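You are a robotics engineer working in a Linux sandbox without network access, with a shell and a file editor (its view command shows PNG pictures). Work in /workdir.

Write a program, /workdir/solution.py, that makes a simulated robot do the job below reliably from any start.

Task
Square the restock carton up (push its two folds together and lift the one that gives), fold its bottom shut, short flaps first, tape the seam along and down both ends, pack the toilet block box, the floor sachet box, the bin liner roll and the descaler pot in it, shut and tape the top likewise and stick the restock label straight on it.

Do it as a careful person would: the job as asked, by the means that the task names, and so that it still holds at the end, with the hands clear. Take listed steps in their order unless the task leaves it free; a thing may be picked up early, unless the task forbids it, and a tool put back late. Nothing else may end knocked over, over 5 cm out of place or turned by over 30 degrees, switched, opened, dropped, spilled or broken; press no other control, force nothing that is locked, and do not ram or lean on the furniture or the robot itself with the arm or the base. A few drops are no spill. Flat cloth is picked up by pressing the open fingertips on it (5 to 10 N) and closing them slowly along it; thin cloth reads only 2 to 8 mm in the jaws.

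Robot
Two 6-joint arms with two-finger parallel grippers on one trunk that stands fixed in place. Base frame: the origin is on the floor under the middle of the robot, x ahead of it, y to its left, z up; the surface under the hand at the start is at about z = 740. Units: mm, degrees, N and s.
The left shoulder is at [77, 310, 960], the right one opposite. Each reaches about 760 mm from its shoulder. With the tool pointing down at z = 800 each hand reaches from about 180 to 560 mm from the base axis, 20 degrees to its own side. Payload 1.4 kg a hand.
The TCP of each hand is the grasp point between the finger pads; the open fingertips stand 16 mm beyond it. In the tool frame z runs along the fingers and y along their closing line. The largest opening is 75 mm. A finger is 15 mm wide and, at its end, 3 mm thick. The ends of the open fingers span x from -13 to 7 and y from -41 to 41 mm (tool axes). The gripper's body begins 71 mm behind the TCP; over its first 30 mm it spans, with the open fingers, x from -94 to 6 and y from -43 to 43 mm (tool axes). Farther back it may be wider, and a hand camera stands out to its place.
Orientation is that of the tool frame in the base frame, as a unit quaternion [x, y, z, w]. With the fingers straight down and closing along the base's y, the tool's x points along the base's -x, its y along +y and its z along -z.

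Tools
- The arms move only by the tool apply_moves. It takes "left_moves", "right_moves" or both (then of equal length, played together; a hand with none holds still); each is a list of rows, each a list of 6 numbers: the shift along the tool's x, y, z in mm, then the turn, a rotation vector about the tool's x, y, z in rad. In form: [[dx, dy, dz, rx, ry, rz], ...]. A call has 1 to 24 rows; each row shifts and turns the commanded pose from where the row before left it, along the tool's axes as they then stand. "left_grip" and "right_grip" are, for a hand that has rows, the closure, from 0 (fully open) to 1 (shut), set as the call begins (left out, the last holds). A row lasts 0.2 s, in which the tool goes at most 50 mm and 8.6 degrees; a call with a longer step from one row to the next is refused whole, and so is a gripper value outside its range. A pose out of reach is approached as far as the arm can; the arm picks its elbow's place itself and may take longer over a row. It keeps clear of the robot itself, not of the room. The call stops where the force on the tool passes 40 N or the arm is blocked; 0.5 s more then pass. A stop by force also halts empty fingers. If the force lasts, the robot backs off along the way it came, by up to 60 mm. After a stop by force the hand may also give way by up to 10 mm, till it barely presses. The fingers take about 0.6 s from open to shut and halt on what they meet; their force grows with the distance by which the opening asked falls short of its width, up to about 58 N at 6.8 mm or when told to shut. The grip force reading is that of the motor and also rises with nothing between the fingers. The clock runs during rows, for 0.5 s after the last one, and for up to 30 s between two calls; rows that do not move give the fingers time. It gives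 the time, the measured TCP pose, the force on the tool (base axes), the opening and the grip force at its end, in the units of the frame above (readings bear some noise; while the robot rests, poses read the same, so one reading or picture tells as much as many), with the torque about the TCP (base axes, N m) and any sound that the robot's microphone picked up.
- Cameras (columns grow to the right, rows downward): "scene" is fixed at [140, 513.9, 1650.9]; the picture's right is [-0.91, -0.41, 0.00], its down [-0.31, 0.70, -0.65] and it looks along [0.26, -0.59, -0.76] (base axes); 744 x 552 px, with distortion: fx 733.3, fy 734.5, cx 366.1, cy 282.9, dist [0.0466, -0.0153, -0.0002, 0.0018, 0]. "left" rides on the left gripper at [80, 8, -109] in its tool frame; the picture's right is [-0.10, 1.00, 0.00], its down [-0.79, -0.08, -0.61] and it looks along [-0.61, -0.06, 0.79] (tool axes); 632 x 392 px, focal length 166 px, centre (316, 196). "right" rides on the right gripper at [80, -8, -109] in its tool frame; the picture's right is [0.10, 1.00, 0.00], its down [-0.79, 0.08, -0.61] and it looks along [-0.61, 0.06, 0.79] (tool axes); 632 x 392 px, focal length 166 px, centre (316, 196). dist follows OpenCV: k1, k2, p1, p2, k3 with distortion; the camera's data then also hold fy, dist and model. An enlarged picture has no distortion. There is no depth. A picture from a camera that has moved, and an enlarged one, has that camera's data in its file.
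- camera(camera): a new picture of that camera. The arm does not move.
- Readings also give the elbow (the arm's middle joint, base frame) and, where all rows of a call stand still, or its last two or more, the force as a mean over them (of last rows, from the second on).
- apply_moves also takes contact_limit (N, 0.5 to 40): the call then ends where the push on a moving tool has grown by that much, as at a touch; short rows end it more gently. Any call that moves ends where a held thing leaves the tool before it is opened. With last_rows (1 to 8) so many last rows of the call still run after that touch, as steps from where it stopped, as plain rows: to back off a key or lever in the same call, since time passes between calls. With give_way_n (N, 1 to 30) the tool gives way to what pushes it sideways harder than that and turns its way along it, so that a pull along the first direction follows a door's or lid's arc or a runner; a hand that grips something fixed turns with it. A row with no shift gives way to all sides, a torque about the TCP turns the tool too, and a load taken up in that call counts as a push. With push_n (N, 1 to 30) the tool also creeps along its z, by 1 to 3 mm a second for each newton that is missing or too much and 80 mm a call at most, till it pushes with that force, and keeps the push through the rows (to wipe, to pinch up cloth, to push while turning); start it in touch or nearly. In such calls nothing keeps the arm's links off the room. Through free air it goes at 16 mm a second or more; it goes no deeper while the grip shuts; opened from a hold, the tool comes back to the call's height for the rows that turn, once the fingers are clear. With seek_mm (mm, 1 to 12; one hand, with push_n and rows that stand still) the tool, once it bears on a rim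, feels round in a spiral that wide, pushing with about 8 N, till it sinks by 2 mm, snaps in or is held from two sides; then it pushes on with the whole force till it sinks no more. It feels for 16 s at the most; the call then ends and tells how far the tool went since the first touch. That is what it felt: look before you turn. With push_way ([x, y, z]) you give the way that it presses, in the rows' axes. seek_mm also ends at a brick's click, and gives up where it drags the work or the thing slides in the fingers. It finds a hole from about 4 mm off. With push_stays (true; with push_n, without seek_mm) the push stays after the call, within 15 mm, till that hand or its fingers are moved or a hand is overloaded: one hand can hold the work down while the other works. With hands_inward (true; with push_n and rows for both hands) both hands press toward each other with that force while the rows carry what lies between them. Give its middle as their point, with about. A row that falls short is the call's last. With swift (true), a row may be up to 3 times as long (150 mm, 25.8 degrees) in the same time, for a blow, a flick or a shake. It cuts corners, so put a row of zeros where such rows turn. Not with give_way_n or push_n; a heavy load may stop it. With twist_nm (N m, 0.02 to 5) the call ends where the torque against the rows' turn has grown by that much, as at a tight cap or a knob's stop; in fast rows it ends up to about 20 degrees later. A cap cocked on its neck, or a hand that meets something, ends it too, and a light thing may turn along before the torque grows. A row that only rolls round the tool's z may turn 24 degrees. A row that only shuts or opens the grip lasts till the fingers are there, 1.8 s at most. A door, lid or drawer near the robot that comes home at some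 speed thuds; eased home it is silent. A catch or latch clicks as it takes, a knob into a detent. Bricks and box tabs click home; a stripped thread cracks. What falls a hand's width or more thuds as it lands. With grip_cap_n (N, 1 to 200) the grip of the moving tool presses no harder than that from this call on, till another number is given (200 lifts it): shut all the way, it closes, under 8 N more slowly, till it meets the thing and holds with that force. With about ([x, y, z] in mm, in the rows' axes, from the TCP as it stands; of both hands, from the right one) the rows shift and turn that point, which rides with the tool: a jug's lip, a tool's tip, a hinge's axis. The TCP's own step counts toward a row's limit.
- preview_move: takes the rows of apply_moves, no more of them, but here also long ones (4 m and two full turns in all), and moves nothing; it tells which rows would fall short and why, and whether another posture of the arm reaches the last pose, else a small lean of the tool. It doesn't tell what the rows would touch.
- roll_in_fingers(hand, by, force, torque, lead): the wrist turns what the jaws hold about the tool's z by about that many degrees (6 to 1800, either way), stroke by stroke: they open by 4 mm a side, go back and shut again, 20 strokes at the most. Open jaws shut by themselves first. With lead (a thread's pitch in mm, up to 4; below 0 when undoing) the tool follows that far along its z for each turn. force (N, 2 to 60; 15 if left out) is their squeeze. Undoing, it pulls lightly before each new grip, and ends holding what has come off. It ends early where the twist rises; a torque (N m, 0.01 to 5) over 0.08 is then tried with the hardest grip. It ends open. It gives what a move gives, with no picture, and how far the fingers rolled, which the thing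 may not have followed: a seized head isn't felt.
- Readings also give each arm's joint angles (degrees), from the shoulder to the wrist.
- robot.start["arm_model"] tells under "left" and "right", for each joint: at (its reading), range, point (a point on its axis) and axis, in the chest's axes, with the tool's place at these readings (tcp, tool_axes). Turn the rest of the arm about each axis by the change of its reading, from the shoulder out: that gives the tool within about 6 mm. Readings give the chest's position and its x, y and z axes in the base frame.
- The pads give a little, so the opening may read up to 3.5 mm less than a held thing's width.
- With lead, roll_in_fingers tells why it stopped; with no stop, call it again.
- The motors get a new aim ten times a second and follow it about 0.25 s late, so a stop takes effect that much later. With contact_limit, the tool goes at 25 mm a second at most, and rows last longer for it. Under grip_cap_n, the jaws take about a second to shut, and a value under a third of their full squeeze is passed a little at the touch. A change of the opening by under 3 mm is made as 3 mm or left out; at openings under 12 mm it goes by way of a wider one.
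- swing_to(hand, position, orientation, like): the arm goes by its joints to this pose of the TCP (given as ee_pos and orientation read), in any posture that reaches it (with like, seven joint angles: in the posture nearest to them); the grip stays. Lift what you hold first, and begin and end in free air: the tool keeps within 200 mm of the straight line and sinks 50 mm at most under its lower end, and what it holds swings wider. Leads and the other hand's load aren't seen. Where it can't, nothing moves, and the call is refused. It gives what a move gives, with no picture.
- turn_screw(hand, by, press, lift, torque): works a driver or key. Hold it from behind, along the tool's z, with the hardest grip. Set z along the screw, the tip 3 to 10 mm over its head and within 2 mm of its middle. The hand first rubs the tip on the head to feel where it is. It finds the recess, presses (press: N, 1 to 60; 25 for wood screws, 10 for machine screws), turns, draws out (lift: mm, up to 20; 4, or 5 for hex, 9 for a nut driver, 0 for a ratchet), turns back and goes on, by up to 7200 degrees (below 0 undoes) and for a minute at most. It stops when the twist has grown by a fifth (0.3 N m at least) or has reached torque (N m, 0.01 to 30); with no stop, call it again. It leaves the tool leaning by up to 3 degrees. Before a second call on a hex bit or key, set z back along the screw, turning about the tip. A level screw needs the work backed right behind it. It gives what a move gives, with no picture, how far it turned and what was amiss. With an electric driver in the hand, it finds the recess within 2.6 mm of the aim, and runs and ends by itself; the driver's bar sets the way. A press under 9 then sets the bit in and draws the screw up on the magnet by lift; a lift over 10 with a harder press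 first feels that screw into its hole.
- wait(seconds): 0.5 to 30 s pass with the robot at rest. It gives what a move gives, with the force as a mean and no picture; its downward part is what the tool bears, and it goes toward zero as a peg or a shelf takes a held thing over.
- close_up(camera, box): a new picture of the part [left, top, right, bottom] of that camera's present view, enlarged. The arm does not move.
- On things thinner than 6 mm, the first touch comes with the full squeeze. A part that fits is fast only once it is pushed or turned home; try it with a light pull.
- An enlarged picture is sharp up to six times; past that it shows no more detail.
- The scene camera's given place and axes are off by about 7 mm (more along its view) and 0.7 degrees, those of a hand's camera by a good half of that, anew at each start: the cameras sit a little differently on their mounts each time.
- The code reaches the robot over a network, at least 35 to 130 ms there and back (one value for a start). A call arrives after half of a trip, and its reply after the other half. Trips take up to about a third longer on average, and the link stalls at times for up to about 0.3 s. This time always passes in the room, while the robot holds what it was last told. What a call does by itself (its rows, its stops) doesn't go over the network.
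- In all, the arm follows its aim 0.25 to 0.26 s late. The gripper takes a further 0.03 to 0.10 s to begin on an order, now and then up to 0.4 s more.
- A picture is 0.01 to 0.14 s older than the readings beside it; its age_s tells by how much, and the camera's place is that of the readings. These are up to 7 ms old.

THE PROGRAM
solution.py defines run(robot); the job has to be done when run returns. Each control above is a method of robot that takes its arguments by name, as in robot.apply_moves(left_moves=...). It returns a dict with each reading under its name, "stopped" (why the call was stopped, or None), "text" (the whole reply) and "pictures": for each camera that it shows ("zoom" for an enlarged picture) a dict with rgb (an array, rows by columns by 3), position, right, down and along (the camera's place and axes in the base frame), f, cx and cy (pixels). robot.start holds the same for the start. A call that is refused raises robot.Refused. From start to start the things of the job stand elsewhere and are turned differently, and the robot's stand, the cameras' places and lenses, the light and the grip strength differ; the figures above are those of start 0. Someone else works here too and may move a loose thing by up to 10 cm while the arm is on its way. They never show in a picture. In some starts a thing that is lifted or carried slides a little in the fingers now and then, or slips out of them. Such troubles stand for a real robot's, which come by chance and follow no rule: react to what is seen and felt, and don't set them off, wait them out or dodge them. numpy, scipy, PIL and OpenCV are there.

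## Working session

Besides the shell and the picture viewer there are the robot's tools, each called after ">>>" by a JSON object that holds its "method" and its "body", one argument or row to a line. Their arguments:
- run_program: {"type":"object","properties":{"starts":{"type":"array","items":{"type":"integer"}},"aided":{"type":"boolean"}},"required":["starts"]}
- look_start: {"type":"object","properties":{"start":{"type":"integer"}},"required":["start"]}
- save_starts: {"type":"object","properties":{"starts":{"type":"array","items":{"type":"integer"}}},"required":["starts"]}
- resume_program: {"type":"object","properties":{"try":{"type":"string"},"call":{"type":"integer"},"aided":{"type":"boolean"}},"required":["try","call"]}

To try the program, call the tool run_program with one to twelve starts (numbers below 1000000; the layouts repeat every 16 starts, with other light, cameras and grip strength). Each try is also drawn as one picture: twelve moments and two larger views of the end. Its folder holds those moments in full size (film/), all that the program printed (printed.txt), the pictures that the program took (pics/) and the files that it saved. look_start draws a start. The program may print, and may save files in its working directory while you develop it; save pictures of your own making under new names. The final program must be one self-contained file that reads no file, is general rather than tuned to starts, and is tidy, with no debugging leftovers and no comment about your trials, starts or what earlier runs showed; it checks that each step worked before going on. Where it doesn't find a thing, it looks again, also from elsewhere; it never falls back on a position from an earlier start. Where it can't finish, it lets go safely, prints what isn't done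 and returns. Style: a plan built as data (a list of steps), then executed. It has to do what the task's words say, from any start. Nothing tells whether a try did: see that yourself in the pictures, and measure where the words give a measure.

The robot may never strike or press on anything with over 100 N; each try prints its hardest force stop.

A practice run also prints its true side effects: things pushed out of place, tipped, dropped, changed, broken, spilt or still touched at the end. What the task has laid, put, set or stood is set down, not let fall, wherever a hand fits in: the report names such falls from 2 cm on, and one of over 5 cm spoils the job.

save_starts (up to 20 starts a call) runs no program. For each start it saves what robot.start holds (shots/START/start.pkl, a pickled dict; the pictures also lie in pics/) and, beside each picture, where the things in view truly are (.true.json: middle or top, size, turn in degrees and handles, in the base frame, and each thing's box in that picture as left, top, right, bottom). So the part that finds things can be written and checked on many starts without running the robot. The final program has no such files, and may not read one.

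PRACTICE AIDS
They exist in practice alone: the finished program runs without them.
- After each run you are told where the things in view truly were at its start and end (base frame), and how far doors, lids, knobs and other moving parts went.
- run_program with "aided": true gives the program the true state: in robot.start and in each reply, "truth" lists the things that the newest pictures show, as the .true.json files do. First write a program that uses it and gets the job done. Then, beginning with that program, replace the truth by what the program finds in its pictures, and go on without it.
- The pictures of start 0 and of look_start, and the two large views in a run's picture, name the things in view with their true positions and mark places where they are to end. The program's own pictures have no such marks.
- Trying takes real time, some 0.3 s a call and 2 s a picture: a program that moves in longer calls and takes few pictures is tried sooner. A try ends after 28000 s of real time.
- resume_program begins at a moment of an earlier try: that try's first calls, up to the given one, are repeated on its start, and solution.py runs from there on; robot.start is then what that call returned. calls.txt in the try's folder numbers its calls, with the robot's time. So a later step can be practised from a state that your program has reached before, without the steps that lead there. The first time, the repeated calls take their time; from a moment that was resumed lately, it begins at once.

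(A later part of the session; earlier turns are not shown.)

```bash
cd /workdir && cat job.py devjob.py ghost.py g5.py solution.py
```

```text
from scene import *


class Opening(Carrying):
    """Making room, squaring the carton up and turning it."""

    def shove(self, name, goal, grips, force):
        """Move a thing over the table with two fingertips, each pressing at a point of it in a direction."""
        path = np.array([between(self.at[name], goal, t) for t in np.r_[0, np.linspace(0, 1, 5), 1]])
        gaps = np.r_[28, np.zeros(5), 28][:, None]
        tracks, pushes = {}, {}
        for arm, (point, way) in zip(self.arms, grips):
            ways = path[:, :3, :3] @ way
            others = [[self.left.body(T, 0, 55)] for T in tracks[self.left]] if tracks else [
                [block(T, (400, 600, 2000), [point[0] - 250, 0, 0])] for T in path]
            shapes = [self.shape(T) + other for T, other in zip(path, others)]
            tracks[arm] = self.stroke(arm, place(path, point) - gaps * ways, shapes, arm.hand(0, 30), f'move the {name}', STANCES[:, :, 2] @ ways[3] * 2)
            pushes[arm] = force * ways
        for arm in self.arms:
            self.reach(arm, tracks[arm][0], 0)
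        self.move({arm: track[1] for arm, track in tracks.items()}, mm=8)
        self.move({arm: track[1:6] for arm, track in tracks.items()}, {arm: push[1:6] for arm, push in pushes.items()}, mm=12, deg=4)
        self.move({arm: track[[5, 6]] for arm, track in tracks.items()}, {arm: np.zeros((2, 3)) for arm in self.arms}, mm=10)
        self.at[name] = goal
        self.watch('shoved', 700, goal[:3, 3])
        self.look(name, 50, 20)

    def move_carton(self, goal):
        self.shove('carton', goal, [([side * (LONG / 2 + 4), 0, 20], [-side, 0, 0]) for side in (1, -1)], 8)

    def squaring(self, flat, *but):
        """For each hand: the best track along which to open a flat carton, the point that does it, and its score."""
        along, near = flat[:3, 0], flat[:3, 1]
        inward, away, flip = grid([24, 30, 36, 43], np.arange(-10, 51, 6), [1, -1])
        arc = np.array([0, 30, 60, 90, 115, 140])
        paths = {self.left: [[FOLD_A + 3, 0, 1]] * 2, self.right: np.c_[FOLD_B - 175 * cos(arc), 0 * arc, 7 + 165 * sin(arc)]}
        plans = {}
        for arm, path in paths.items():
            way = -UP - arm.side * np.outer(np.tan(np.radians(inward)), along) - np.outer(np.tan(np.radians(away)), near)
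            point = TIP - np.outer(flip, [0, 20, 0]) * (arm is self.right)
            tracks = pose(place(flat, path), axes(way, flip[:, None] * near)[:, None], point[:, None])
            scores = arm.rate(tracks, [[TRUNK, *self.room('flat carton', *but)]] * len(path), arm.hand(40 * (arm is self.right), 35))
            liking = -np.abs(away - 16) / 80 - np.abs(inward - (43 if arm is self.left else 30)) / 25
            k = np.argmax(np.where(scores > 0, scores.clip(None, 1) + liking, scores - 9))
            plans[arm] = tracks[k], point[k], scores[k]
        return plans

    def make_room(self):
        """Choose where the carton is to stand, clear the goods from there and slide the flat carton within reach."""
        flat, fixed = self.at['flat carton'], self.room('flat carton', *GOODS)[1:]
        spots = np.transpose(grid(np.arange(400, 490, 10), np.arange(-190, -80, 10), [TABLE + 60]))
        lack = (140 - self.inside(spots)).clip(0) + (200 - clearance(spots[:, None], 0, fixed)).clip(0)
        self.station = spots[np.argmin(2 * lack + np.linalg.norm(spots[:, :2] - STATION, axis=1)), :2]
        x, y, turn = grid(*[np.arange(-200, 201, 25)] * 2, np.arange(-45, 46, 15))
        poses = pose(flat[:3, 3] + np.c_[x, y, 0 * x], spin(UP, turn) @ flat[:3, :3])
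        rim = dotted(rectangle(FOLD_C, FOLD_A, -136, 136, 4), 60)[0]
        away = np.linalg.norm(place(poses, rim) - place(flat, rim), axis=-1).mean(1)
        free = (clearance(place(poses, rim), 0, fixed) > 25) & (self.inside(place(poses, rim)).min(1) > -20) | (away < 1)
        for goal in poses[free][np.argsort(away[free])]:
            plans = self.squaring(goal, *GOODS)
            if min(score for _, _, score in plans.values()) > (0.4 if np.allclose(goal, flat) else 0.7):
                break
        else:
            raise Failed('there is no place to square the carton up')
        self.note('station', self.station, 'flat', step(flat, goal), [plan[2] for plan in plans.values()])
        keep_out = self.keep_out() + [self.left.body(plans[self.left][0][0], 0, 15)]
        keep_out += [block(between(flat, goal, t), (430, 290, 200), [-85, 0, 0]) for t in np.linspace(0, 1, 4)]
        keep_out += [block(goal, (300, 330, 200), [-5, -20, 0])]
        for name in GOODS:
            balls = LOADS[name].balls
            if clearance(place(self.at[name], balls[:, :3]), balls[:, 3], keep_out) < 0:
                self.carry(name, *self.staging(name, self.facing(self.station, UPRIGHT, PACKING), keep_out))
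        if not np.allclose(goal, flat):
            self.shove('flat carton', goal, [([x, 0, 12], -UP) for x in (70, -90)], 7)

    def square_up(self):
        """Push the two folds together, lift the one that gives, and bend the walls over till they stay square."""
        left, right = self.arms
        plans = self.squaring(self.at['flat carton'])
        self.note('square', 'both', 'score', min(plan[2] for plan in plans.values()))
        if min(score for _, _, score in plans.values()) <= 0:
            raise Failed('the hands cannot reach the folds')
        for arm, (track, _, _) in plans.items():
            self.reach(arm, shifted(track[0], 70 * UP), 40 * (arm is right))
        self.confirm('flat carton')
        flat, right.point = self.at['flat carton'], plans[right][1]
        along, turns = flat[:3, 0], {arm: track[0, :3, :3] for arm, (track, _, _) in plans.items()}
        folds = {left: place(flat, [FOLD_A + 2, 0, 0]), right: place(flat, [FOLD_C - 2, 0, 0])}

        def tips(out, up):
            return {arm: pose(folds[arm] + arm.side * out * along + up * UP, turns[arm], arm.point) for arm in self.arms}

        def arc(angles, lower=0):
            angles, lower = np.asarray(angles), np.asarray(lower)
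            by = np.outer(172 - 172 * cos(angles) - 0.5 * lower, along) + np.outer(172 * sin(angles) + rise - lower, UP)
            return pose(folds[right] + by, turns[right], right.point)

        def squeeze(force):
            self.move({arm: arm.aim for arm in self.arms}, {left: -force * along - 2 * UP, right: force * along})

        def span():
            return np.linalg.norm(left.tip - place(right.now, right.point))

        self.move({arm: [tips(18, 30)[arm], tips(18, -1)[arm]] for arm in self.arms}, mm=10)
        self.move(tips(18, -2), {arm: -3 * UP for arm in self.arms})
        for arm in self.arms:
            folds[arm][2] = place(arm.now, arm.point)[2]
        hardest = min(24, *[arm.strength(-arm.side * along) for arm in self.arms])
        self.note('table', *folds.values(), hardest)
        for rise in (8, 10, 6.5, 12, 5):
            self.move({left: tips(18, 0)[left], right: tips(18, rise + 4)[right]}, {left: -UP, right: NONE})
            self.move({left: tips(0, 0)[left], right: tips(6, rise)[right]}, mm=6)
            self.settle(right, folds[right] - 4 * along + rise * UP)
            squeeze(10)
            shut = span()
            squeeze(hardest)
            self.note(rise, place(right.now, right.point) - folds[right], shut, span())
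            self.go(right, shifted(right.aim, 16 * UP), mm=3)
            self.move({left: [left.aim] * 3, right: arc([10, 19, 28])}, {left: -10 * along - 2 * UP, right: 10 * along - 2 * UP}, mm=8)
            self.watch('lifted', 600, flat[:3, 3] - 85 * along)
            self.note(shut, span())
            if span() < shut - 6:
                break
            self.move({left: [left.aim] * 3, right: arc([19, 10, 0])}, mm=8)
            squeeze(0)
        else:
            raise Failed('the flat carton does not give')
        angles = np.arange(35, 91, 5)
        forces = np.interp(angles, [35, 60, 90], [7, 4, 3])[:, None] * along
        self.move({left: [left.aim] * len(angles), right: arc(angles, np.interp(angles, [35, 80], [0, 20]))},
                  {left: -forces - 2 * UP, right: forces - 3 * UP}, mm=15)
        self.move({left: left.aim, right: right.aim}, {left: NONE, right: along - 12 * UP})
        self.go(left, [shifted(left.aim, 20 * along + 25 * UP), shifted(left.aim, 130 * along + 170 * UP)])
        self.watch('pressed', 600, flat[:3, 3] + 80 * UP)
        self.go(right, shifted(arc(np.arange(95, 141, 5), 18), -10 * along), push=-5 * UP, mm=10)
        self.watch('over', 600, flat[:3, 3] + 80 * UP)
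        self.go(right, shifted(arc(np.arange(135, 84, -5), 18), -10 * along), push=-2 * UP, mm=15)
        self.go(right, [shifted(right.aim, 25 * UP - 8 * along), shifted(right.aim, 55 * UP - 50 * along)], push=NONE, mm=12)
        right.point = TIP
        del self.at['flat carton']
        self.box, self.corner = pose(place(flat, [-45, 0, WIDE / 2]), axes(flat[:3, 1], along)), 82
        self.look('carton', 50, 15)

    def stand_up(self, goal):
        """Tip the carton, which lies open toward the robot, upright by its upper long flap."""
        arm, start = self.right, self.box
        edge = np.array([0, WIDE / 2 + 2, TABLE - goal[2, 3]])
        here = pose(place(start, edge), start[:3, :3])
        there = pose(place(goal, edge), goal[:3, :3] @ spin([1, 0, 0], -90))
        pivots = np.array([here] * 4 + [shifted(here, 22 * UP), shifted(there, 22 * UP)] + [there] * 5)
        skew, flip = grid(np.arange(-45, 46, 15), [1, -1])
        corners = np.transpose(grid([-122, 122], [-87], [edge[2], 50]))
        plans = []
        for tip, top in zip(*grid([28, 36, 45], [62, 70, 80, 90])):
            angles = np.r_[0, 0, tip / 2, tip, tip, 50, 50, top, (top + 90) / 2, 90, 90]
            boxes = pivots @ pose(NONE, spin([1, 0, 0], angles), edge)
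            loose = spin([-1, 0, 0], angles - angles.clip(tip, top))
            jaws = loose @ (spin([0, 1, 0], skew) @ axes(-UP, flip[:, None] * [1, 0, 0]))[:, None]
            tracks = boxes @ pose([-WIDE / 2 * cos(self.corner), -WIDE / 2, RIM[3] + 62], jaws)
            tracks[:, [0, -1]] = tracks[:, [0, -1]] @ pose(-55 * UP)
            scores = arm.rate(tracks, [[TRUNK, *self.room(), *self.shape(T)[:-2]] for T in boxes], arm.hand(50))
            scores = np.minimum(scores, 0.5 + clearance(place(boxes, corners), 0, self.room()[1:]).min() / 30)
            merit = np.where(scores > 0, scores.clip(None, 0.8) - np.abs(skew) / 200 + (tip + top) / 150, scores - 9)
            plans.append((merit.max(), tracks[merit.argmax()], top))
            self.note(tip, top, scores[merit.argmax()], skew[merit.argmax()]) if merit.max() >= max(p[0] for p in plans) and 0 else None
        merit, track, top = max(plans, key=lambda plan: plan[0])
        self.note('stand up', 'right', 'score', merit, 'top', top, 'z', track[0, :3, 2].round(1))
        if merit < -1:
            raise Failed('the right hand cannot reach to stand the carton up')
        self.park(self.left)
        self.reach(arm, track[0], 60)
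        track[:5] = self.confirm('carton', [arm]) @ track[:5]
        self.go(arm, track[1:4], mm=11)
        self.go(arm, arm.aim, width=0)
        self.watch('pinched')
        if not 1 < arm.width < 7:
            raise Failed('the flap is not in the jaws')
        self.go(arm, track[4:7], mm=15, deg=4)
        self.go(arm, track[7], mm=10, deg=3)
        self.watch('tipped')
        self.go(arm, arm.aim, width=18)
        self.go(arm, track[8:10], mm=10)
        self.go(arm, arm.aim, width=44)
        self.go(arm, shifted(track[10], 10 * UP), mm=14)
        self.box, self.corner = goal, 90 if self.lower == SHUT else 86
        self.look('carton', 40, 15)

    def turn_over(self):
        """Clamp the carton between the hands by its end walls, give it a quarter turn and set it down on its side."""
        left, right = self.arms
        start = self.box @ pose(NONE, spin([1, 0, 0], 180))
        goal = self.facing(self.station + [35, 0], TABLE + WIDE / 2 + 2, 85)
        seam = start[:3, 0]
        part = np.r_[0, 0, 0, np.linspace(0, 1, 7), 1, 1]
        heights = np.r_[start[2, 3] + np.array([0, 0, 22, 38, 46, 46, 46, 42, 34, 22]), goal[2, 3] - 2, goal[2, 3]]
        spots = start[:2, 3] + part[:, None] * (goal[:2, 3] - start[:2, 3])
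        turns = spin(UP, wrap(heading(goal[:3, 0]) - heading(seam)) * part) @ spin(seam, 90 * part)
        boxes = pose(np.c_[spots, heights], turns @ start[:3, :3])
        shapes = [carton(T, STRAIGHT, SHUT) for T in boxes]
        inward = -boxes[:, :3, 0]
        reach = -inward * np.r_[LONG / 2 + 28, np.full(10, LONG / 2 + 5), LONG / 2 + 28][:, None]
        drives, pivots = place(boxes, [0, -30, 0]) + reach, place(boxes, [0, -58, 0]) - reach
        twist, first, last = grid(np.arange(0, 360, 15), np.arange(-40, 51, 10), np.arange(-40, 51, 10))
        across = (turns @ (spin(seam, twist) @ UP)[:, None, :, None])[..., 0]
        lean = (first[:, None] + (last - first)[:, None] * part)[..., None]
        R = axes(cos(lean) * inward - sin(lean) * across, across)
        drive = self.best(left, pose(drives, R, TIP), shapes, left.hand(75, 30), 'turn the carton')
        pivot = self.best(right, pose(pivots, STANCES[:, None], TIP), shapes,
                          right.hand(0, 50), 'turn the carton', STANCES[:, :, 2] @ -inward[5] / 3)
        self.reach(left, drive[0], 75)
        self.reach(right, pivot[0], 0)
        self.move({left: drive[1], right: pivot[1]}, mm=8)
        self.move({left: drive[1], right: pivot[1]}, {left: 8 * inward[1], right: -8 * inward[1]})
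        self.move({left: drive[2:-2], right: pivot[2:-2]}, {left: 8 * inward[2:-2], right: -8 * inward[2:-2]}, mm=15, deg=4)
        self.watch('turned')
        self.move({left: drive[-2], right: pivot[-2]}, mm=10)
        self.move({left: drive[-2], right: pivot[-2]}, {left: NONE, right: NONE})
        self.move({left: drive[-1], right: pivot[-1]}, mm=10)
        self.box, self.upper, self.lower = boxes[-1], STRAIGHT, SHUT
        self.watch('set down')
        self.look('carton', 50, 15)


class Closing(Opening):
    """Folding and taping the upper end of the carton."""

    def flap_frame(self, k, angle):
        """Frame on the crease of an upper flap, in the carton's axes: z up the flap, x out of its outer face."""
        out = level([0, 180, 90, -90][k])
        hinge = pose(out * (LONG, WIDE)[k // 2] / 2 + UP * RIM[k], axes(UP, out))
        return hinge @ pose(NONE, spin([0, -1, 0], angle))

    def flap_point(self, k, angles, radii, along=0):
        """Where a fingertip lies on the outside of an upper flap at these angles, and the flap's outward normals."""
        frames = self.box @ shifted(self.flap_frame(k, angles), [along, 0, 0])
        return frames[:, :3, 3] + 5 * frames[:, :3, 0] + np.reshape(radii, (-1, 1)) * frames[:, :3, 2], frames[:, :3, 0]

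    def fold_short(self):
        """Bend both short flaps in, so far that they spring back to lie nearly flat."""
< truncated lines 240-364 >
... 0 * x - 55, 0 * x + TOP + 2]), STANCES[k], TIP)
        hold = self.best(left, spots[:, None], [self.shape() + bodies], left.hand(0, 30), 'hold the carton', -x / 200)[0]
        self.go(left, left.aim, push=NONE)
        self.go(left, shifted(left.aim, 25 * UP + 10 * box[:3, 0]), mm=10)
        self.reach(left, shifted(hold, 25 * UP), 0)
        self.go(left, hold, mm=8)
        self.go(left, hold, push=-8 * UP)
        self.watch('half')
        self.roll([(114, 11, 128, 0.5, 7), (114, 11, 130, 0.5, 1)], 8)
        self.roll([(128, 11, 136, 0, 0.5), (143, 2, 145, 0, 0), (143, -18, 155, 0, 0)], 12, 3)
        self.roll([(136, -18, 155, 0, 0), (134, -18, 155, -4.5, 0), (134, -64, 155, -4.5, 0.5)], 15, 3)
        for lean in (130, 122, 114):
            self.roll([(max(136, 122 + 12 * cos(lean) + 28.6 * sin(lean)), -62, lean, -4.5, 0)], 15)
            if 'snap' in self.heard:
                break
        self.roll([(140, -60, lean, 0, 0), (160, -50, 125, 0, 0), (165, 35, 115, 0, 0)], 5)
        self.go(left, left.aim, push=NONE)
        self.go(left, shifted(left.aim, 40 * UP), mm=10)
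        self.watch('taped')
        self.park(left)
        self.set_down('tape gun', right, TAPING_GRIP, [shifted(rest @ TAPING_GRIP, 65 * UP), rest @ TAPING_GRIP], 38)
        self.look('carton', 40, 15)


class Job(Closing):
    """The whole job."""

    def labelling(self, box):
        """The best way to lay the label on the carton at this pose: its score, the arm and the grip."""
        tilt, skew, flip = grid([15, 22, 29, 36], np.arange(-45, 46, 15), [1, -1])
        grips = pose([0, -40, 0], spin(UP, skew) @ axes(np.c_[0 * tilt, cos(tilt), -sin(tilt)], flip[:, None] * [1, 0, 0]), TIP)
        picks, puts, ways = self.at['label'] @ grips, box @ LABEL_PLACE @ grips, []
        room = [[TRUNK, *self.room(), *self.shape(box)]] * 3
        for arm in self.arms:
            scores = np.minimum(*[arm.rate(np.stack([T @ pose(-50 * UP), T, shifted(T, 70 * UP)], 1), room, arm.hand(width, bare))
                                  for T, width, bare in ((picks, 24, 30), (puts, 10, 50))])
            scores = np.where(scores > 0, scores.clip(None, 0.9) - np.abs(skew) / 100 - np.abs(tilt - 25) / 100, scores - 1)
            ways.append((scores.max(), arm, grips[scores.argmax()]))
        return max(ways, key=lambda way: way[0])

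    def present(self):
        """Move the carton to where a hand can lay the label on it."""
        x, y, turn = grid([-40, 0, 40], [-80, -40, 0], [75, 90, 105])
        boxes = pose(np.c_[self.station + np.c_[x, y], 0 * x + UPRIGHT], spin(UP, turn))
        rim = place(boxes, dotted(rectangle(-122, 122, -87, 87, 0), 60)[0])
        boxes = boxes[(clearance(rim, 0, self.room()[1:]) > 20) & (self.inside(rim).min(1) > 0)]
        merits = [self.labelling(box)[0] - np.linalg.norm(step(self.box, box) * [1, 1, 1, 0, 0, 100]) / 600 for box in boxes]
        if merits and max(merits) > self.labelling(self.box)[0] + 0.1:
            self.move_carton(boxes[np.argmax(merits)])

    def rub(self, arm, points, others, force):
        """Press a fingertip along a line of points on the carton's top."""
        points = place(self.box @ LABEL_PLACE, np.c_[points, np.zeros(len(points))])
        spots = pose(points, STANCES[STANCES[:, 2, 2] < -0.6][:, None], TIP)
        track = self.best(arm, spots, [self.shape() + others] * len(points), arm.hand(0, 30), 'rub the label')
        self.reach(arm, shifted(track[0], 30 * UP), 0)
        self.go(arm, track[0], mm=10)
        self.go(arm, track[0], push=-force * UP)
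        self.go(arm, track, mm=12)

    def lift_off(self, arm):
        self.go(arm, arm.aim, push=NONE)
        self.go(arm, shifted(arm.aim, 40 * UP), mm=12)

    def stick_label(self):
        score, arm, grip = self.labelling(self.box)
        self.note('label', arm.name, 'score', score, grip[:3, 2])
        if score < -1:
            raise Failed('no hand can bring the label to the carton')
        other = self.other(arm)
        self.park(other)
        self.reach(arm, self.at['label'] @ grip @ pose(-50 * UP), 26)
        self.confirm('label', [arm])
        pick, put = self.at['label'] @ grip, self.box @ LABEL_PLACE @ grip
        self.go(arm, pick, mm=10)
        self.settle(arm, place(pick, TIP))
        self.go(arm, arm.aim, width=0)
        self.watch('pinched', 300, pick[:3, 3], arm.name)
        self.go(arm, shifted(pick, 90 * UP), mm=6)
        self.watch('peeled', 400, pick[:3, 3])
        self.watch('peeled2', 300, arm.tip, arm.name)
        x, y = grid([-30, 0, 30], [0, 40])
        arm.held = np.c_[place(np.linalg.inv(grip), np.c_[x, y, -35 - y / 2]), np.full(6, 25)]
        self.reach(arm, shifted(put, 95 * UP))
        arm.held = NOTHING
        self.watch('over', 400)
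        self.go(arm, shifted(put, 30 * UP), mm=8)
        self.watch('near', 400)
        self.go(arm, put, mm=6)
        self.watch('laid', 400)
        self.rub(other, [(0, 35), (0, 10)], [arm.body()], 6)
        self.go(arm, arm.aim, width=12)
        self.go(arm, put @ pose(-50 * UP), mm=8)
        self.watch('let go', 400)
        self.park(arm)
        self.lift_off(other)
        self.rub(other, [(0, 0), (0, -48), (30, -48), (30, 48), (-30, 48), (-30, -48)], [], 6)
        self.lift_off(other)
        self.park(other)
        self.watch('rubbed', 400)


PLAN = [
    ('make room', Job.make_room),
    ('square the carton up', Job.square_up),
    ('stand it on its top flaps', lambda job: job.stand_up(job.facing(job.station, ON_FLAPS, FOLDING))),
    ('lay the tape gun ready', Job.ready_gun),
    ('fold the short bottom flaps', Job.fold_short),
    ('fold the near bottom flap', Job.fold_near),
    ('fold the far bottom flap', Job.fold_far),
    ('tape the bottom', Job.tape),
    ('lay the carton on its side', Job.turn_over),
    ('stand it on its bottom', lambda job: job.stand_up(job.facing(job.station, UPRIGHT, PACKING))),
    ('pack the goods', Job.pack),
    ('fold the short top flaps', Job.fold_short),
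    ('fold the near top flap', Job.fold_near),
    ('fold the far top flap', Job.fold_far),
    ('tape the top', Job.tape),
    ('put the tape gun back', Job.return_gun),
    ('turn the carton for the label', Job.present),
    ('stick the label on', Job.stick_label)]
import sys,pickle,builtins,traceback,os
from job import *
np.set_printoptions(precision=1,suppress=True,linewidth=200)
def log(*a):
    with open('log.txt','a') as f: builtins.print(*[round(float(v),2) if isinstance(v,(float,np.floating)) else v for v in a],file=f)
OFF0={'left':np.array([-.65,.2,.6,1.85,-2.05,-4.75]),'right':np.array([.1,.05,-.45,-4.85,.35,-1.6])}
BASE0={'left':np.array([10.3,-1,3.2]),'right':np.array([-20.5,1.9,1.])}
PIV={'left top':(120,0,46.5),'right top':(-120,0,46.5),'back top':(0,85,51),'front top':(0,-85,51),'left bottom':(120,0,-46.5),'right bottom':(-120,0,-46.5),'back bottom':(0,85,-51),'front bottom':(0,-85,-51)}
def kabsch(A,B):
    A,B=np.array(A,float),np.array(B,float); R=Rotation.align_vectors(B-B.mean(0),A-A.mean(0))[0].as_matrix(); return pose(B.mean(0),R,A.mean(0))
class Dev(Job):
    n=0; t=0; truth={}; last=None
    def __getstate__(s): return {k:v for k,v in s.__dict__.items() if k not in('robot','last')}
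    def note(s,*a): log('  ',*a)
    def take(s,r):
        super().take(r); s.last=r; s.t=r.get('time_s',s.t)
        if r.get('pictures') and not getattr(s,'pictured',0): s.truth={}
        s.pictured=bool(r.get('pictures'))
        s.truth={**s.truth,**{t['name']:t for t in r.get('truth',[])}}
        if hasattr(s,'started'): s.n+=1
        extra=[l for l in r.get('text','').split('\n') if l and not l.startswith(('time_s','chest','left_','right_','left joints','right joints','stops so far','Camera','camera','The picture','zoom')) and 'rip' not in l]
        if extra and not r.get('pictures'): log('  >>',s.n,s.t,str(extra)[:300])
        return r
    def mark(s,tag=''):
        os.makedirs('st',exist_ok=True); pickle.dump(s,open(f'st/{s.n}.pkl','wb'))
        if tag: log('== mark',s.n,tag)
    def zoom_at(s,c,X,size):
        from vis import proj
        if c=='scene': p=s.scene; Wd,Hd=744,552
        else:
            a=getattr(s,c); k=a.side; T=a.now; R=T[:3,:3]; Wd,Hd=632,392
            p=dict(position=T[:3,3]+R@[80,8*k,-109],right=R@[-.098*k,.995,0],down=R@[-.79,-.078*k,-.608],along=R@[-.605,-.06*k,.794],f=166,cx=316,cy=196)
        u,v=proj(p,np.array(X,float)); z=(np.array(X)-p['position'])@p['along']
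        if not np.isfinite(u): u,v,z=316,196,1
        w=min(p['f']*size/z,Wd); hh=w*Hd/Wd
        u=np.clip(u,w/2,Wd-w/2); v=np.clip(v,hh/2,Hd-hh/2)
        return s.take(s.robot.close_up(camera=c,box=[int(b) for b in (u-w/2,v-hh/2,u+w/2,v+hh/2)]))
    def true_box(s):
        A,B=[],[]
        for k,p in PIV.items():
            t=s.truth.get(f'restock carton {k} flap')
            if t: A.append(p); B.append(t['pivot'])
        return kabsch(A,B) if len(A)>=3 else None
    def true_pose(s,n):
        if n=='carton':
            T=s.true_box()
            if T is None: return None
            return T
        if n=='flat carton':
            t=s.truth.get('restock carton'); return t and pose(np.array(t['centre']),spin(UP,t['yaw']+180.))
        t=next((t for k,t in s.truth.items() if k.endswith({'label':'restock label'}.get(n,n))),None)
        if not t: return None
        return pose(np.array(t['handles'][0]),spin(UP,t['yaw']),HANDLE) if 'gun' in n else pose(np.array(t['centre']),spin(UP,t['yaw']))
    def sighted(s,name,views,T,shares):
        Q=s.true_pose(name); s.ns=getattr(s,'ns',0)+1
        log('  see',s.ns,name,len(views),T[:3,3].round(),round(heading(T[:3,0])),(shares*100).round(),*(() if Q is None else ('ERR',(T-Q)[:3,3].round(),round(wrap(heading(T[:3,0])-heading(Q[:3,0]),180),1))))
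        if len(views)<8: os.makedirs('see',exist_ok=True); pickle.dump(dict(name=name,views=views,guess=s.at[name],T=T,Q=Q,upper=s.upper,lower=s.lower,corner=s.corner,truth=s.truth,at=s.at),open(f'see/{s.ns}.pkl','wb'))
    def roller(s,row): Tape(s).L(str(tuple(round(float(v),1) for v in row)))
    def upright(s):
        T=s.true_box()
        if T is not None:
            x=T[:3,0]*np.sign(T[:3,0]@s.box[:3,0]); s.box=pose(T[:3,3],axes(UP,x))
    def watch(s,tag,size=650,at=None,cam='scene'):
        r=s.zoom_at(cam,s.box[:3,3]+[0,0,40] if at is None else at,size)
        os.makedirs('w',exist_ok=True); cv2.imwrite(f'w/{s.n:04d} {tag}.png',r['pictures']['zoom']['rgb'][...,::-1])
        log(f'{tag} #{s.n} t{s.t:.0f}',*[f'| {a.name[0]} {a.tip.round()} err {(a.tip-place(a.aim,TIP)).round()} F{a.force.round()} w{a.width:.0f}' for a in s.arms])
        T=s.true_box(); ang={n[15:].replace(' flap','').replace(' wall','W').replace(' bottom','B').replace(' top','T').replace('ront','').replace('ack','').replace('eft','').replace('ight',''):round(t['now']) for n,t in s.truth.items() if n.startswith('restock carton') and 'now' in t}
        log('     ',*(() if T is None else (T[:3,3].round(),'hd',round(heading(T[:3,0])),'z',(T[:3,2]*100).round())),' '.join(f'{k}{v}' for k,v in sorted(ang.items())),[k for k in s.truth if 'tape' in k and 'gun' not in k] or '')
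        s.mark()
def load(robot,run,call):
    s=pickle.load(open(f'/workdir/runs/{run}/st/{call}.pkl','rb')); s.robot=robot; s.n=call
    Rig.take(s,robot.start); return s
def fresh(robot,cache=True):
    import time
    s=Dev(robot); s.started=True
    s.scene={k:np.array(v) if isinstance(v,list) else v for k,v in robot.start['pictures']['scene'].items() if k!='rgb'}
    f='/workdir/sv/c%s.pkl'%os.getcwd().split('start')[-1]
    if cache and os.path.exists(f):
        cal,s.at=pickle.load(open(f,'rb'))
        for a,c in zip(s.arms,cal): a.offset,a.base,a.lens,a.tint,a.eye,a.focal=c; s.rest(a)
    else:
        t=time.process_time(); s.take_stock(); log('stock',s.t,'cpu',time.process_time()-t)
        pickle.dump(([(a.offset,a.base,a.lens,a.tint,a.eye,a.focal) for a in s.arms],s.at),open(f,'wb'))
    return s
def guard(f):
    def run(robot):
        try: f(robot)
        except Exception: log(traceback.format_exc()[-700:])
    return run
def true_gun(j):
    t=j.truth.get('red tape gun')
    return t and (t['centre'],t['yaw'],t['tilt'],t['handles'],t['size'])
class Tape:
    def __init__(s,j): s.j=j; s.u=j.box[:3,0]
    def L(s,tag):
        j=s.j; R=j.right; G=np.linalg.inv(j.box)@R.now@np.linalg.inv(TAPING_GRIP); A=np.linalg.inv(j.box)@R.aim@np.linalg.inv(TAPING_GRIP)
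        log(tag,f'#{j.n} roller',G[:3,3]-[0,0,53],'err',G[:3,3]-A[:3,3],'gam',round(np.degrees(np.arctan2(-G[2,0],G[0,0]))),'tilt',(G[:3,2][[0,2]]*57.3),'F',R.force@j.box[:3,:3],'w',R.width,'L',place(np.linalg.inv(j.box),j.left.tip).round(),'rip',j.heard.count('rip'),'SNAP'*j.heard.count('snap')); j.mark()
"""kinematic ghost of the Job, for planning studies"""
import sys,numpy as np,builtins,pickle
sys.path.insert(0,'/workdir')
from job import *
np.set_printoptions(precision=1,suppress=True,linewidth=200)
class Ghost(Job):
    def __init__(s,L=None):
        s.take=lambda r:r; s.rest=lambda a:None
        Job.__init__(s,type('R',(),{'start':{}})); del s.rest
        s.scores=[]; s.heard='snap'; s.loud=False
        for a in s.arms:
            a.read=a.joints(pose([300,400*a.side,1000],leaning(0,15,0)))[0]; a.width=40; s.rest(a)
            a.eye=pose([80,8*a.side,-109],axes([-.605,-.06*a.side,.794],[-.098*a.side,.995,0])); a.focal=166
        if L is not None: s.at=pickle.load(open('/workdir/sv/at.pkl','rb'))[L]
    def note(s,*a):
        if 'score' in a: s.scores.append((a[0],a[1][0],round(float(a[a.index('score')+1]),2)))
        if s.loud: print('  ',*a)
    def watch(s,*a,**k): pass
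    roller=sighted=watch
    def glance(s,*a,**k): return [0]
    def settle(s,*a): pass
    def locate(s,*a,**k): return True
    def move(s,tracks,push=None,width=None,**k):
        for a,t in tracks.items():
            t=np.reshape(t,(-1,4,4)); q,room=a.joints(t)
            if room.min()<3: s.scores.append(('LOW',a.name[0],round(float(room.min()),1)))
            a.aim=t[-1]; a.read=q[-1]-a.offset
            if width and a in width: a.width=width[a] or {25:47,200:20}.get(k.get('grip_cap_n'),3 if len(t)==1 else 0)
from ghost import *
import time
for L in map(int,sys.argv[1:]):
    g=Ghost(L); print('== layout',L); t0=time.time(); o=[]
    for name,f in PLAN:
        g.scores=[]; t=time.time(); e=''
        try: f(g)
        except Failed as x: e=' FAILED '+str(x)
        s=[x for x in g.scores if x[0]!='LOW']; lo=[x[2] for x in g.scores if x[0]=='LOW']
        print('  ',name[:22].ljust(22),f'{time.time()-t:3.0f}s',*[f'{x[0][:5]}:{x[1]}{x[2]}' for x in s],f'LOW{min(lo)}' if lo else '',e,g.station if name=='make room' else '',flush=True)
        if e: break
import sys; sys.path.insert(0,'/workdir')
from devjob import *
@guard
def run(robot):
    j=fresh(robot); j.mark('stock')
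    j.square_up(); j.mark('squared')
    j.look('carton'); j.look('carton',arms=[j.left]); j.look('carton',arms=[j.right]); j.mark('seen')
```

```bash
cd /workdir && sed -n 195,350p job.py
```

```text
        heights = np.r_[start[2, 3] + np.array([0, 0, 22, 38, 46, 46, 46, 42, 34, 22]), goal[2, 3] - 2, goal[2, 3]]
        spots = start[:2, 3] + part[:, None] * (goal[:2, 3] - start[:2, 3])
        turns = spin(UP, wrap(heading(goal[:3, 0]) - heading(seam)) * part) @ spin(seam, 90 * part)
        boxes = pose(np.c_[spots, heights], turns @ start[:3, :3])
        shapes = [carton(T, STRAIGHT, SHUT) for T in boxes]
        inward = -boxes[:, :3, 0]
        reach = -inward * np.r_[LONG / 2 + 28, np.full(10, LONG / 2 + 5), LONG / 2 + 28][:, None]
        drives, pivots = place(boxes, [0, -30, 0]) + reach, place(boxes, [0, -58, 0]) - reach
        twist, first, last = grid(np.arange(0, 360, 15), np.arange(-40, 51, 10), np.arange(-40, 51, 10))
        across = (turns @ (spin(seam, twist) @ UP)[:, None, :, None])[..., 0]
        lean = (first[:, None] + (last - first)[:, None] * part)[..., None]
        R = axes(cos(lean) * inward - sin(lean) * across, across)
        drive = self.best(left, pose(drives, R, TIP), shapes, left.hand(75, 30), 'turn the carton')
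        pivot = self.best(right, pose(pivots, STANCES[:, None], TIP), shapes,
                          right.hand(0, 50), 'turn the carton', STANCES[:, :, 2] @ -inward[5] / 3)
        self.reach(left, drive[0], 75)
        self.reach(right, pivot[0], 0)
        self.move({left: drive[1], right: pivot[1]}, mm=8)
        self.move({left: drive[1], right: pivot[1]}, {left: 8 * inward[1], right: -8 * inward[1]})
        self.move({left: drive[2:-2], right: pivot[2:-2]}, {left: 8 * inward[2:-2], right: -8 * inward[2:-2]}, mm=15, deg=4)
        self.watch('turned')
        self.move({left: drive[-2], right: pivot[-2]}, mm=10)
        self.move({left: drive[-2], right: pivot[-2]}, {left: NONE, right: NONE})
        self.move({left: drive[-1], right: pivot[-1]}, mm=10)
        self.box, self.upper, self.lower = boxes[-1], STRAIGHT, SHUT
        self.watch('set down')
        self.look('carton', 50, 15)


class Closing(Opening):
    """Folding and taping the upper end of the carton."""

    def flap_frame(self, k, angle):
        """Frame on the crease of an upper flap, in the carton's axes: z up the flap, x out of its outer face."""
        out = level([0, 180, 90, -90][k])
        hinge = pose(out * (LONG, WIDE)[k // 2] / 2 + UP * RIM[k], axes(UP, out))
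        return hinge @ pose(NONE, spin([0, -1, 0], angle))

    def flap_point(self, k, angles, radii, along=0):
        """Where a fingertip lies on the outside of an upper flap at these angles, and the flap's outward normals."""
        frames = self.box @ shifted(self.flap_frame(k, angles), [along, 0, 0])
        return frames[:, :3, 3] + 5 * frames[:, :3, 0] + np.reshape(radii, (-1, 1)) * frames[:, :3, 2], frames[:, :3, 0]

    def fold_short(self):
        """Bend both short flaps in, so far that they spring back to lie nearly flat."""
        angles = np.r_[-15, np.linspace(0, 124, 10)]
        shapes = [self.shape(upper=(max(a, 0) + 10, max(a, 0) + 10, *self.upper[2:])) for a in angles]
        tracks, pushes = {}, {}
        for k, arm in enumerate(self.arms):
            beyond = block(self.box, (300, 300, 2000), [-arm.side * 130, 0, 0])
            points, normals = self.flap_point(k, angles, np.interp(angles, [0, 90], [70, 64]))
            others = [[self.left.body(T, 0)] for T in tracks[self.left]] if k else [[beyond]] * len(angles)
            tracks[arm] = self.stroke(arm, points, [s + o for s, o in zip(shapes, others)], arm.hand(0, 30), 'fold a short flap')
            pushes[arm] = -normals * np.interp(angles, [0, 15, 60, 100], [0, 3.5, 7, 5])[:, None]
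        for arm in self.arms:
            self.reach(arm, tracks[arm][0], 0)
        self.move({arm: track[1:] for arm, track in tracks.items()}, {arm: f[1:] for arm, f in pushes.items()}, mm=8)
        self.watch('short in')
        self.move({arm: shifted(arm.aim, 75 * UP + 10 * arm.side * self.box[:3, 0]) for arm in self.arms}, dict.fromkeys(self.arms, NONE), mm=15)
        self.upper = (68, 68, 0, 0)
        self.watch('free')
        self.look('carton')

    def pinch_track(self, k, angles, boxes, others):
        """Poses in which the left hand holds the end of a long flap at these angles; first and last stand back."""
        side = 1 if k == 2 else -1
        skew, flip = grid(np.arange(30, 91, 10), [1, -1])
        jaws = spin([side, 0, 0], skew) @ axes(-UP, flip[:, None] * [0, 1, 0])
        tracks = boxes @ self.flap_frame(k, np.array(angles)) @ pose([0, -100 * side, 64], jaws)[:, None]
        tracks[:, [0, -1]] = tracks[:, [0, -1]] @ pose(-60 * UP)
        shapes = [self.shape(T, (90, 90, *self.upper[2:])) for T in boxes]
        shapes = [shape[:3 * k + 1] + shape[3 * k + 2:] + more for shape, more in zip(shapes, others)]
        return self.best(self.left, tracks, shapes, self.left.hand(24, 20), 'bend a long flap')

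    def pinch_flap(self, T):
        self.go(self.left, T, mm=15)
        self.go(self.left, T, width=0)
        if not 1 < self.left.width < 7:
            raise Failed('the flap is not in the jaws')

    def fold_near(self):
        """Hold both short flaps down with the right hand while the left bends the near flap over them
        and draws the carton round by it."""
        left, right, box = self.left, self.right, self.box
        goal = self.facing(self.station, box[2, 3], TAPING)
        head = np.arange(-20, 21, 5)
        bar = pose(place(box, [56, -15, RIM[0] + 2]), leaning(heading(box[:3, 0]) + head, 39, 180), TIP)
        bar = self.best(right, shifted(bar[:, None], np.outer([50, 0], UP)), [self.shape(upper=(115, 115, 0, -60))] * 2,
                        right.hand(0, 20), 'hold the short flaps', -np.abs(head) / 20)
        boxes = np.array([box] * 6 + [between(box, goal, 0.5)] + [goal] * 3)
        track = self.pinch_track(2, [0, 0, 20, 38, 66, 38, 38, 38, 57, 57], boxes, [[right.body(bar[1], 0)]] * 4 + [[]] * 6)
        self.reach(left, track[0], 50)
        self.reach(right, bar[0], 0)
        self.pinch_flap(track[1])
        self.go(left, track[1], push=-7 * UP)
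        self.go(right, bar[1], push=-3 * UP, mm=8)
        self.go(left, track[2:4], push=-6 * UP, mm=6, deg=3)
        self.go(right, shifted(bar[1] @ pose(-20 * UP), 80 * UP), push=NONE, mm=12)
        self.go(left, track[4], push=-5 * UP, mm=6, deg=3)
        self.watch('bent')
        self.go(left, track[5], push=NONE, mm=8, deg=4)
        self.go(left, track[6:8], mm=10, deg=3)
        self.box, self.corner = goal, 90
        self.go(left, track[8], push=-5 * UP, mm=6, deg=3)
        self.upper = (88, 88, 55, 0)
        self.watch('turned')
        self.look('carton', arms=[right])
        angles = np.r_[30, 45, 57, 70, 80, 90]
        points, normals = self.flap_point(2, angles, 64, -70)
        forces = -normals * np.array([0, 0, 3, 5, 6, 9])[:, None]
        shapes = [self.shape(upper=(90, 90, max(a, 55) + 8, 0)) + [left.body()] for a in angles]
        near = self.stroke(right, points, shapes, right.hand(0, 20), 'fold a long flap')
        self.reach(right, near[0], 0)
        self.go(right, near[1:3], push=forces[1:3], mm=8)
        self.go(left, left.aim, push=NONE, width=30)
        self.go(left, track[9], mm=12)
        self.go(right, near[3:], push=forces[3:], mm=8)
        self.upper = (90, 90, 90, 0)
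        self.watch('near shut')

    def fold_far(self):
        """Bend the far flap in and shut it with the open left hand, which then bears on both sides of the seam."""
        left, right = self.arms
        self.look('carton', arms=[left])
        box = self.box
        track = self.pinch_track(3, [0, 0, 25, 50, 70, 50, 36, 36], np.array([box] * 8), [[right.body()]] * 8)
        self.reach(left, track[0], 50)
        self.pinch_flap(track[1])
        self.go(left, track[2:5], push=np.outer([-5, -5, -5], UP), mm=6, deg=3)
        self.watch('bent')
        self.go(left, track[5:7], push=NONE, mm=8, deg=4)
        self.go(left, left.aim, width=30)
        self.go(left, track[7], mm=12)
        self.upper = (90, 90, 90, 36)
        angles = np.r_[10, 30, 45, 60, 75, 90]
        points, normals = self.flap_point(3, angles, 64, 85)
        tilt, flip = grid(np.arange(0, 61, 10), [0, 180])
        tracks = pose(points + 22 * box[:3, 1] - 2 * normals, leaning(heading(box[:3, 0]) + 180, tilt, flip)[:, None], TIP)
        track = self.best(left, tracks, [self.shape(upper=SHUT) + [right.body()]] * 6, left.hand(44, 25), 'hold the flaps')
        forces = -normals * np.array([0, 0, 2.5, 5, 6.5, 10])[:, None]
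        self.reach(left, track[0], 44)
        self.go(left, track[1:], push=forces[1:], mm=8)
        self.move({left: left.aim, right: right.aim}, {left: -15 * UP, right: NONE})
        self.go(right, shifted(right.aim, 40 * UP), mm=12)
        self.upper = SHUT
        self.watch('held')
        self.look('carton', arms=[right])

    def roll(self, path, hold, cant=0):
        """Lead the gun's roller along rows of (x, z, lean, push along the seam, push down), while the left
        hand keeps the carton where it is."""
        left, right, seam = self.left, self.right, self.box[:3, 0]
        x, z, lean, along, down = np.transpose(path)
        self.move({right: gun_pose(self.box, x, z, lean, cant) @ TAPING_GRIP, left: [left.aim] * len(x)},
                  {right: np.outer(along, seam) - np.outer(down, UP), left: -np.outer(0.65 * along, seam) - hold * UP}, mm=7, deg=3)
        self.roller(path[-1])
```

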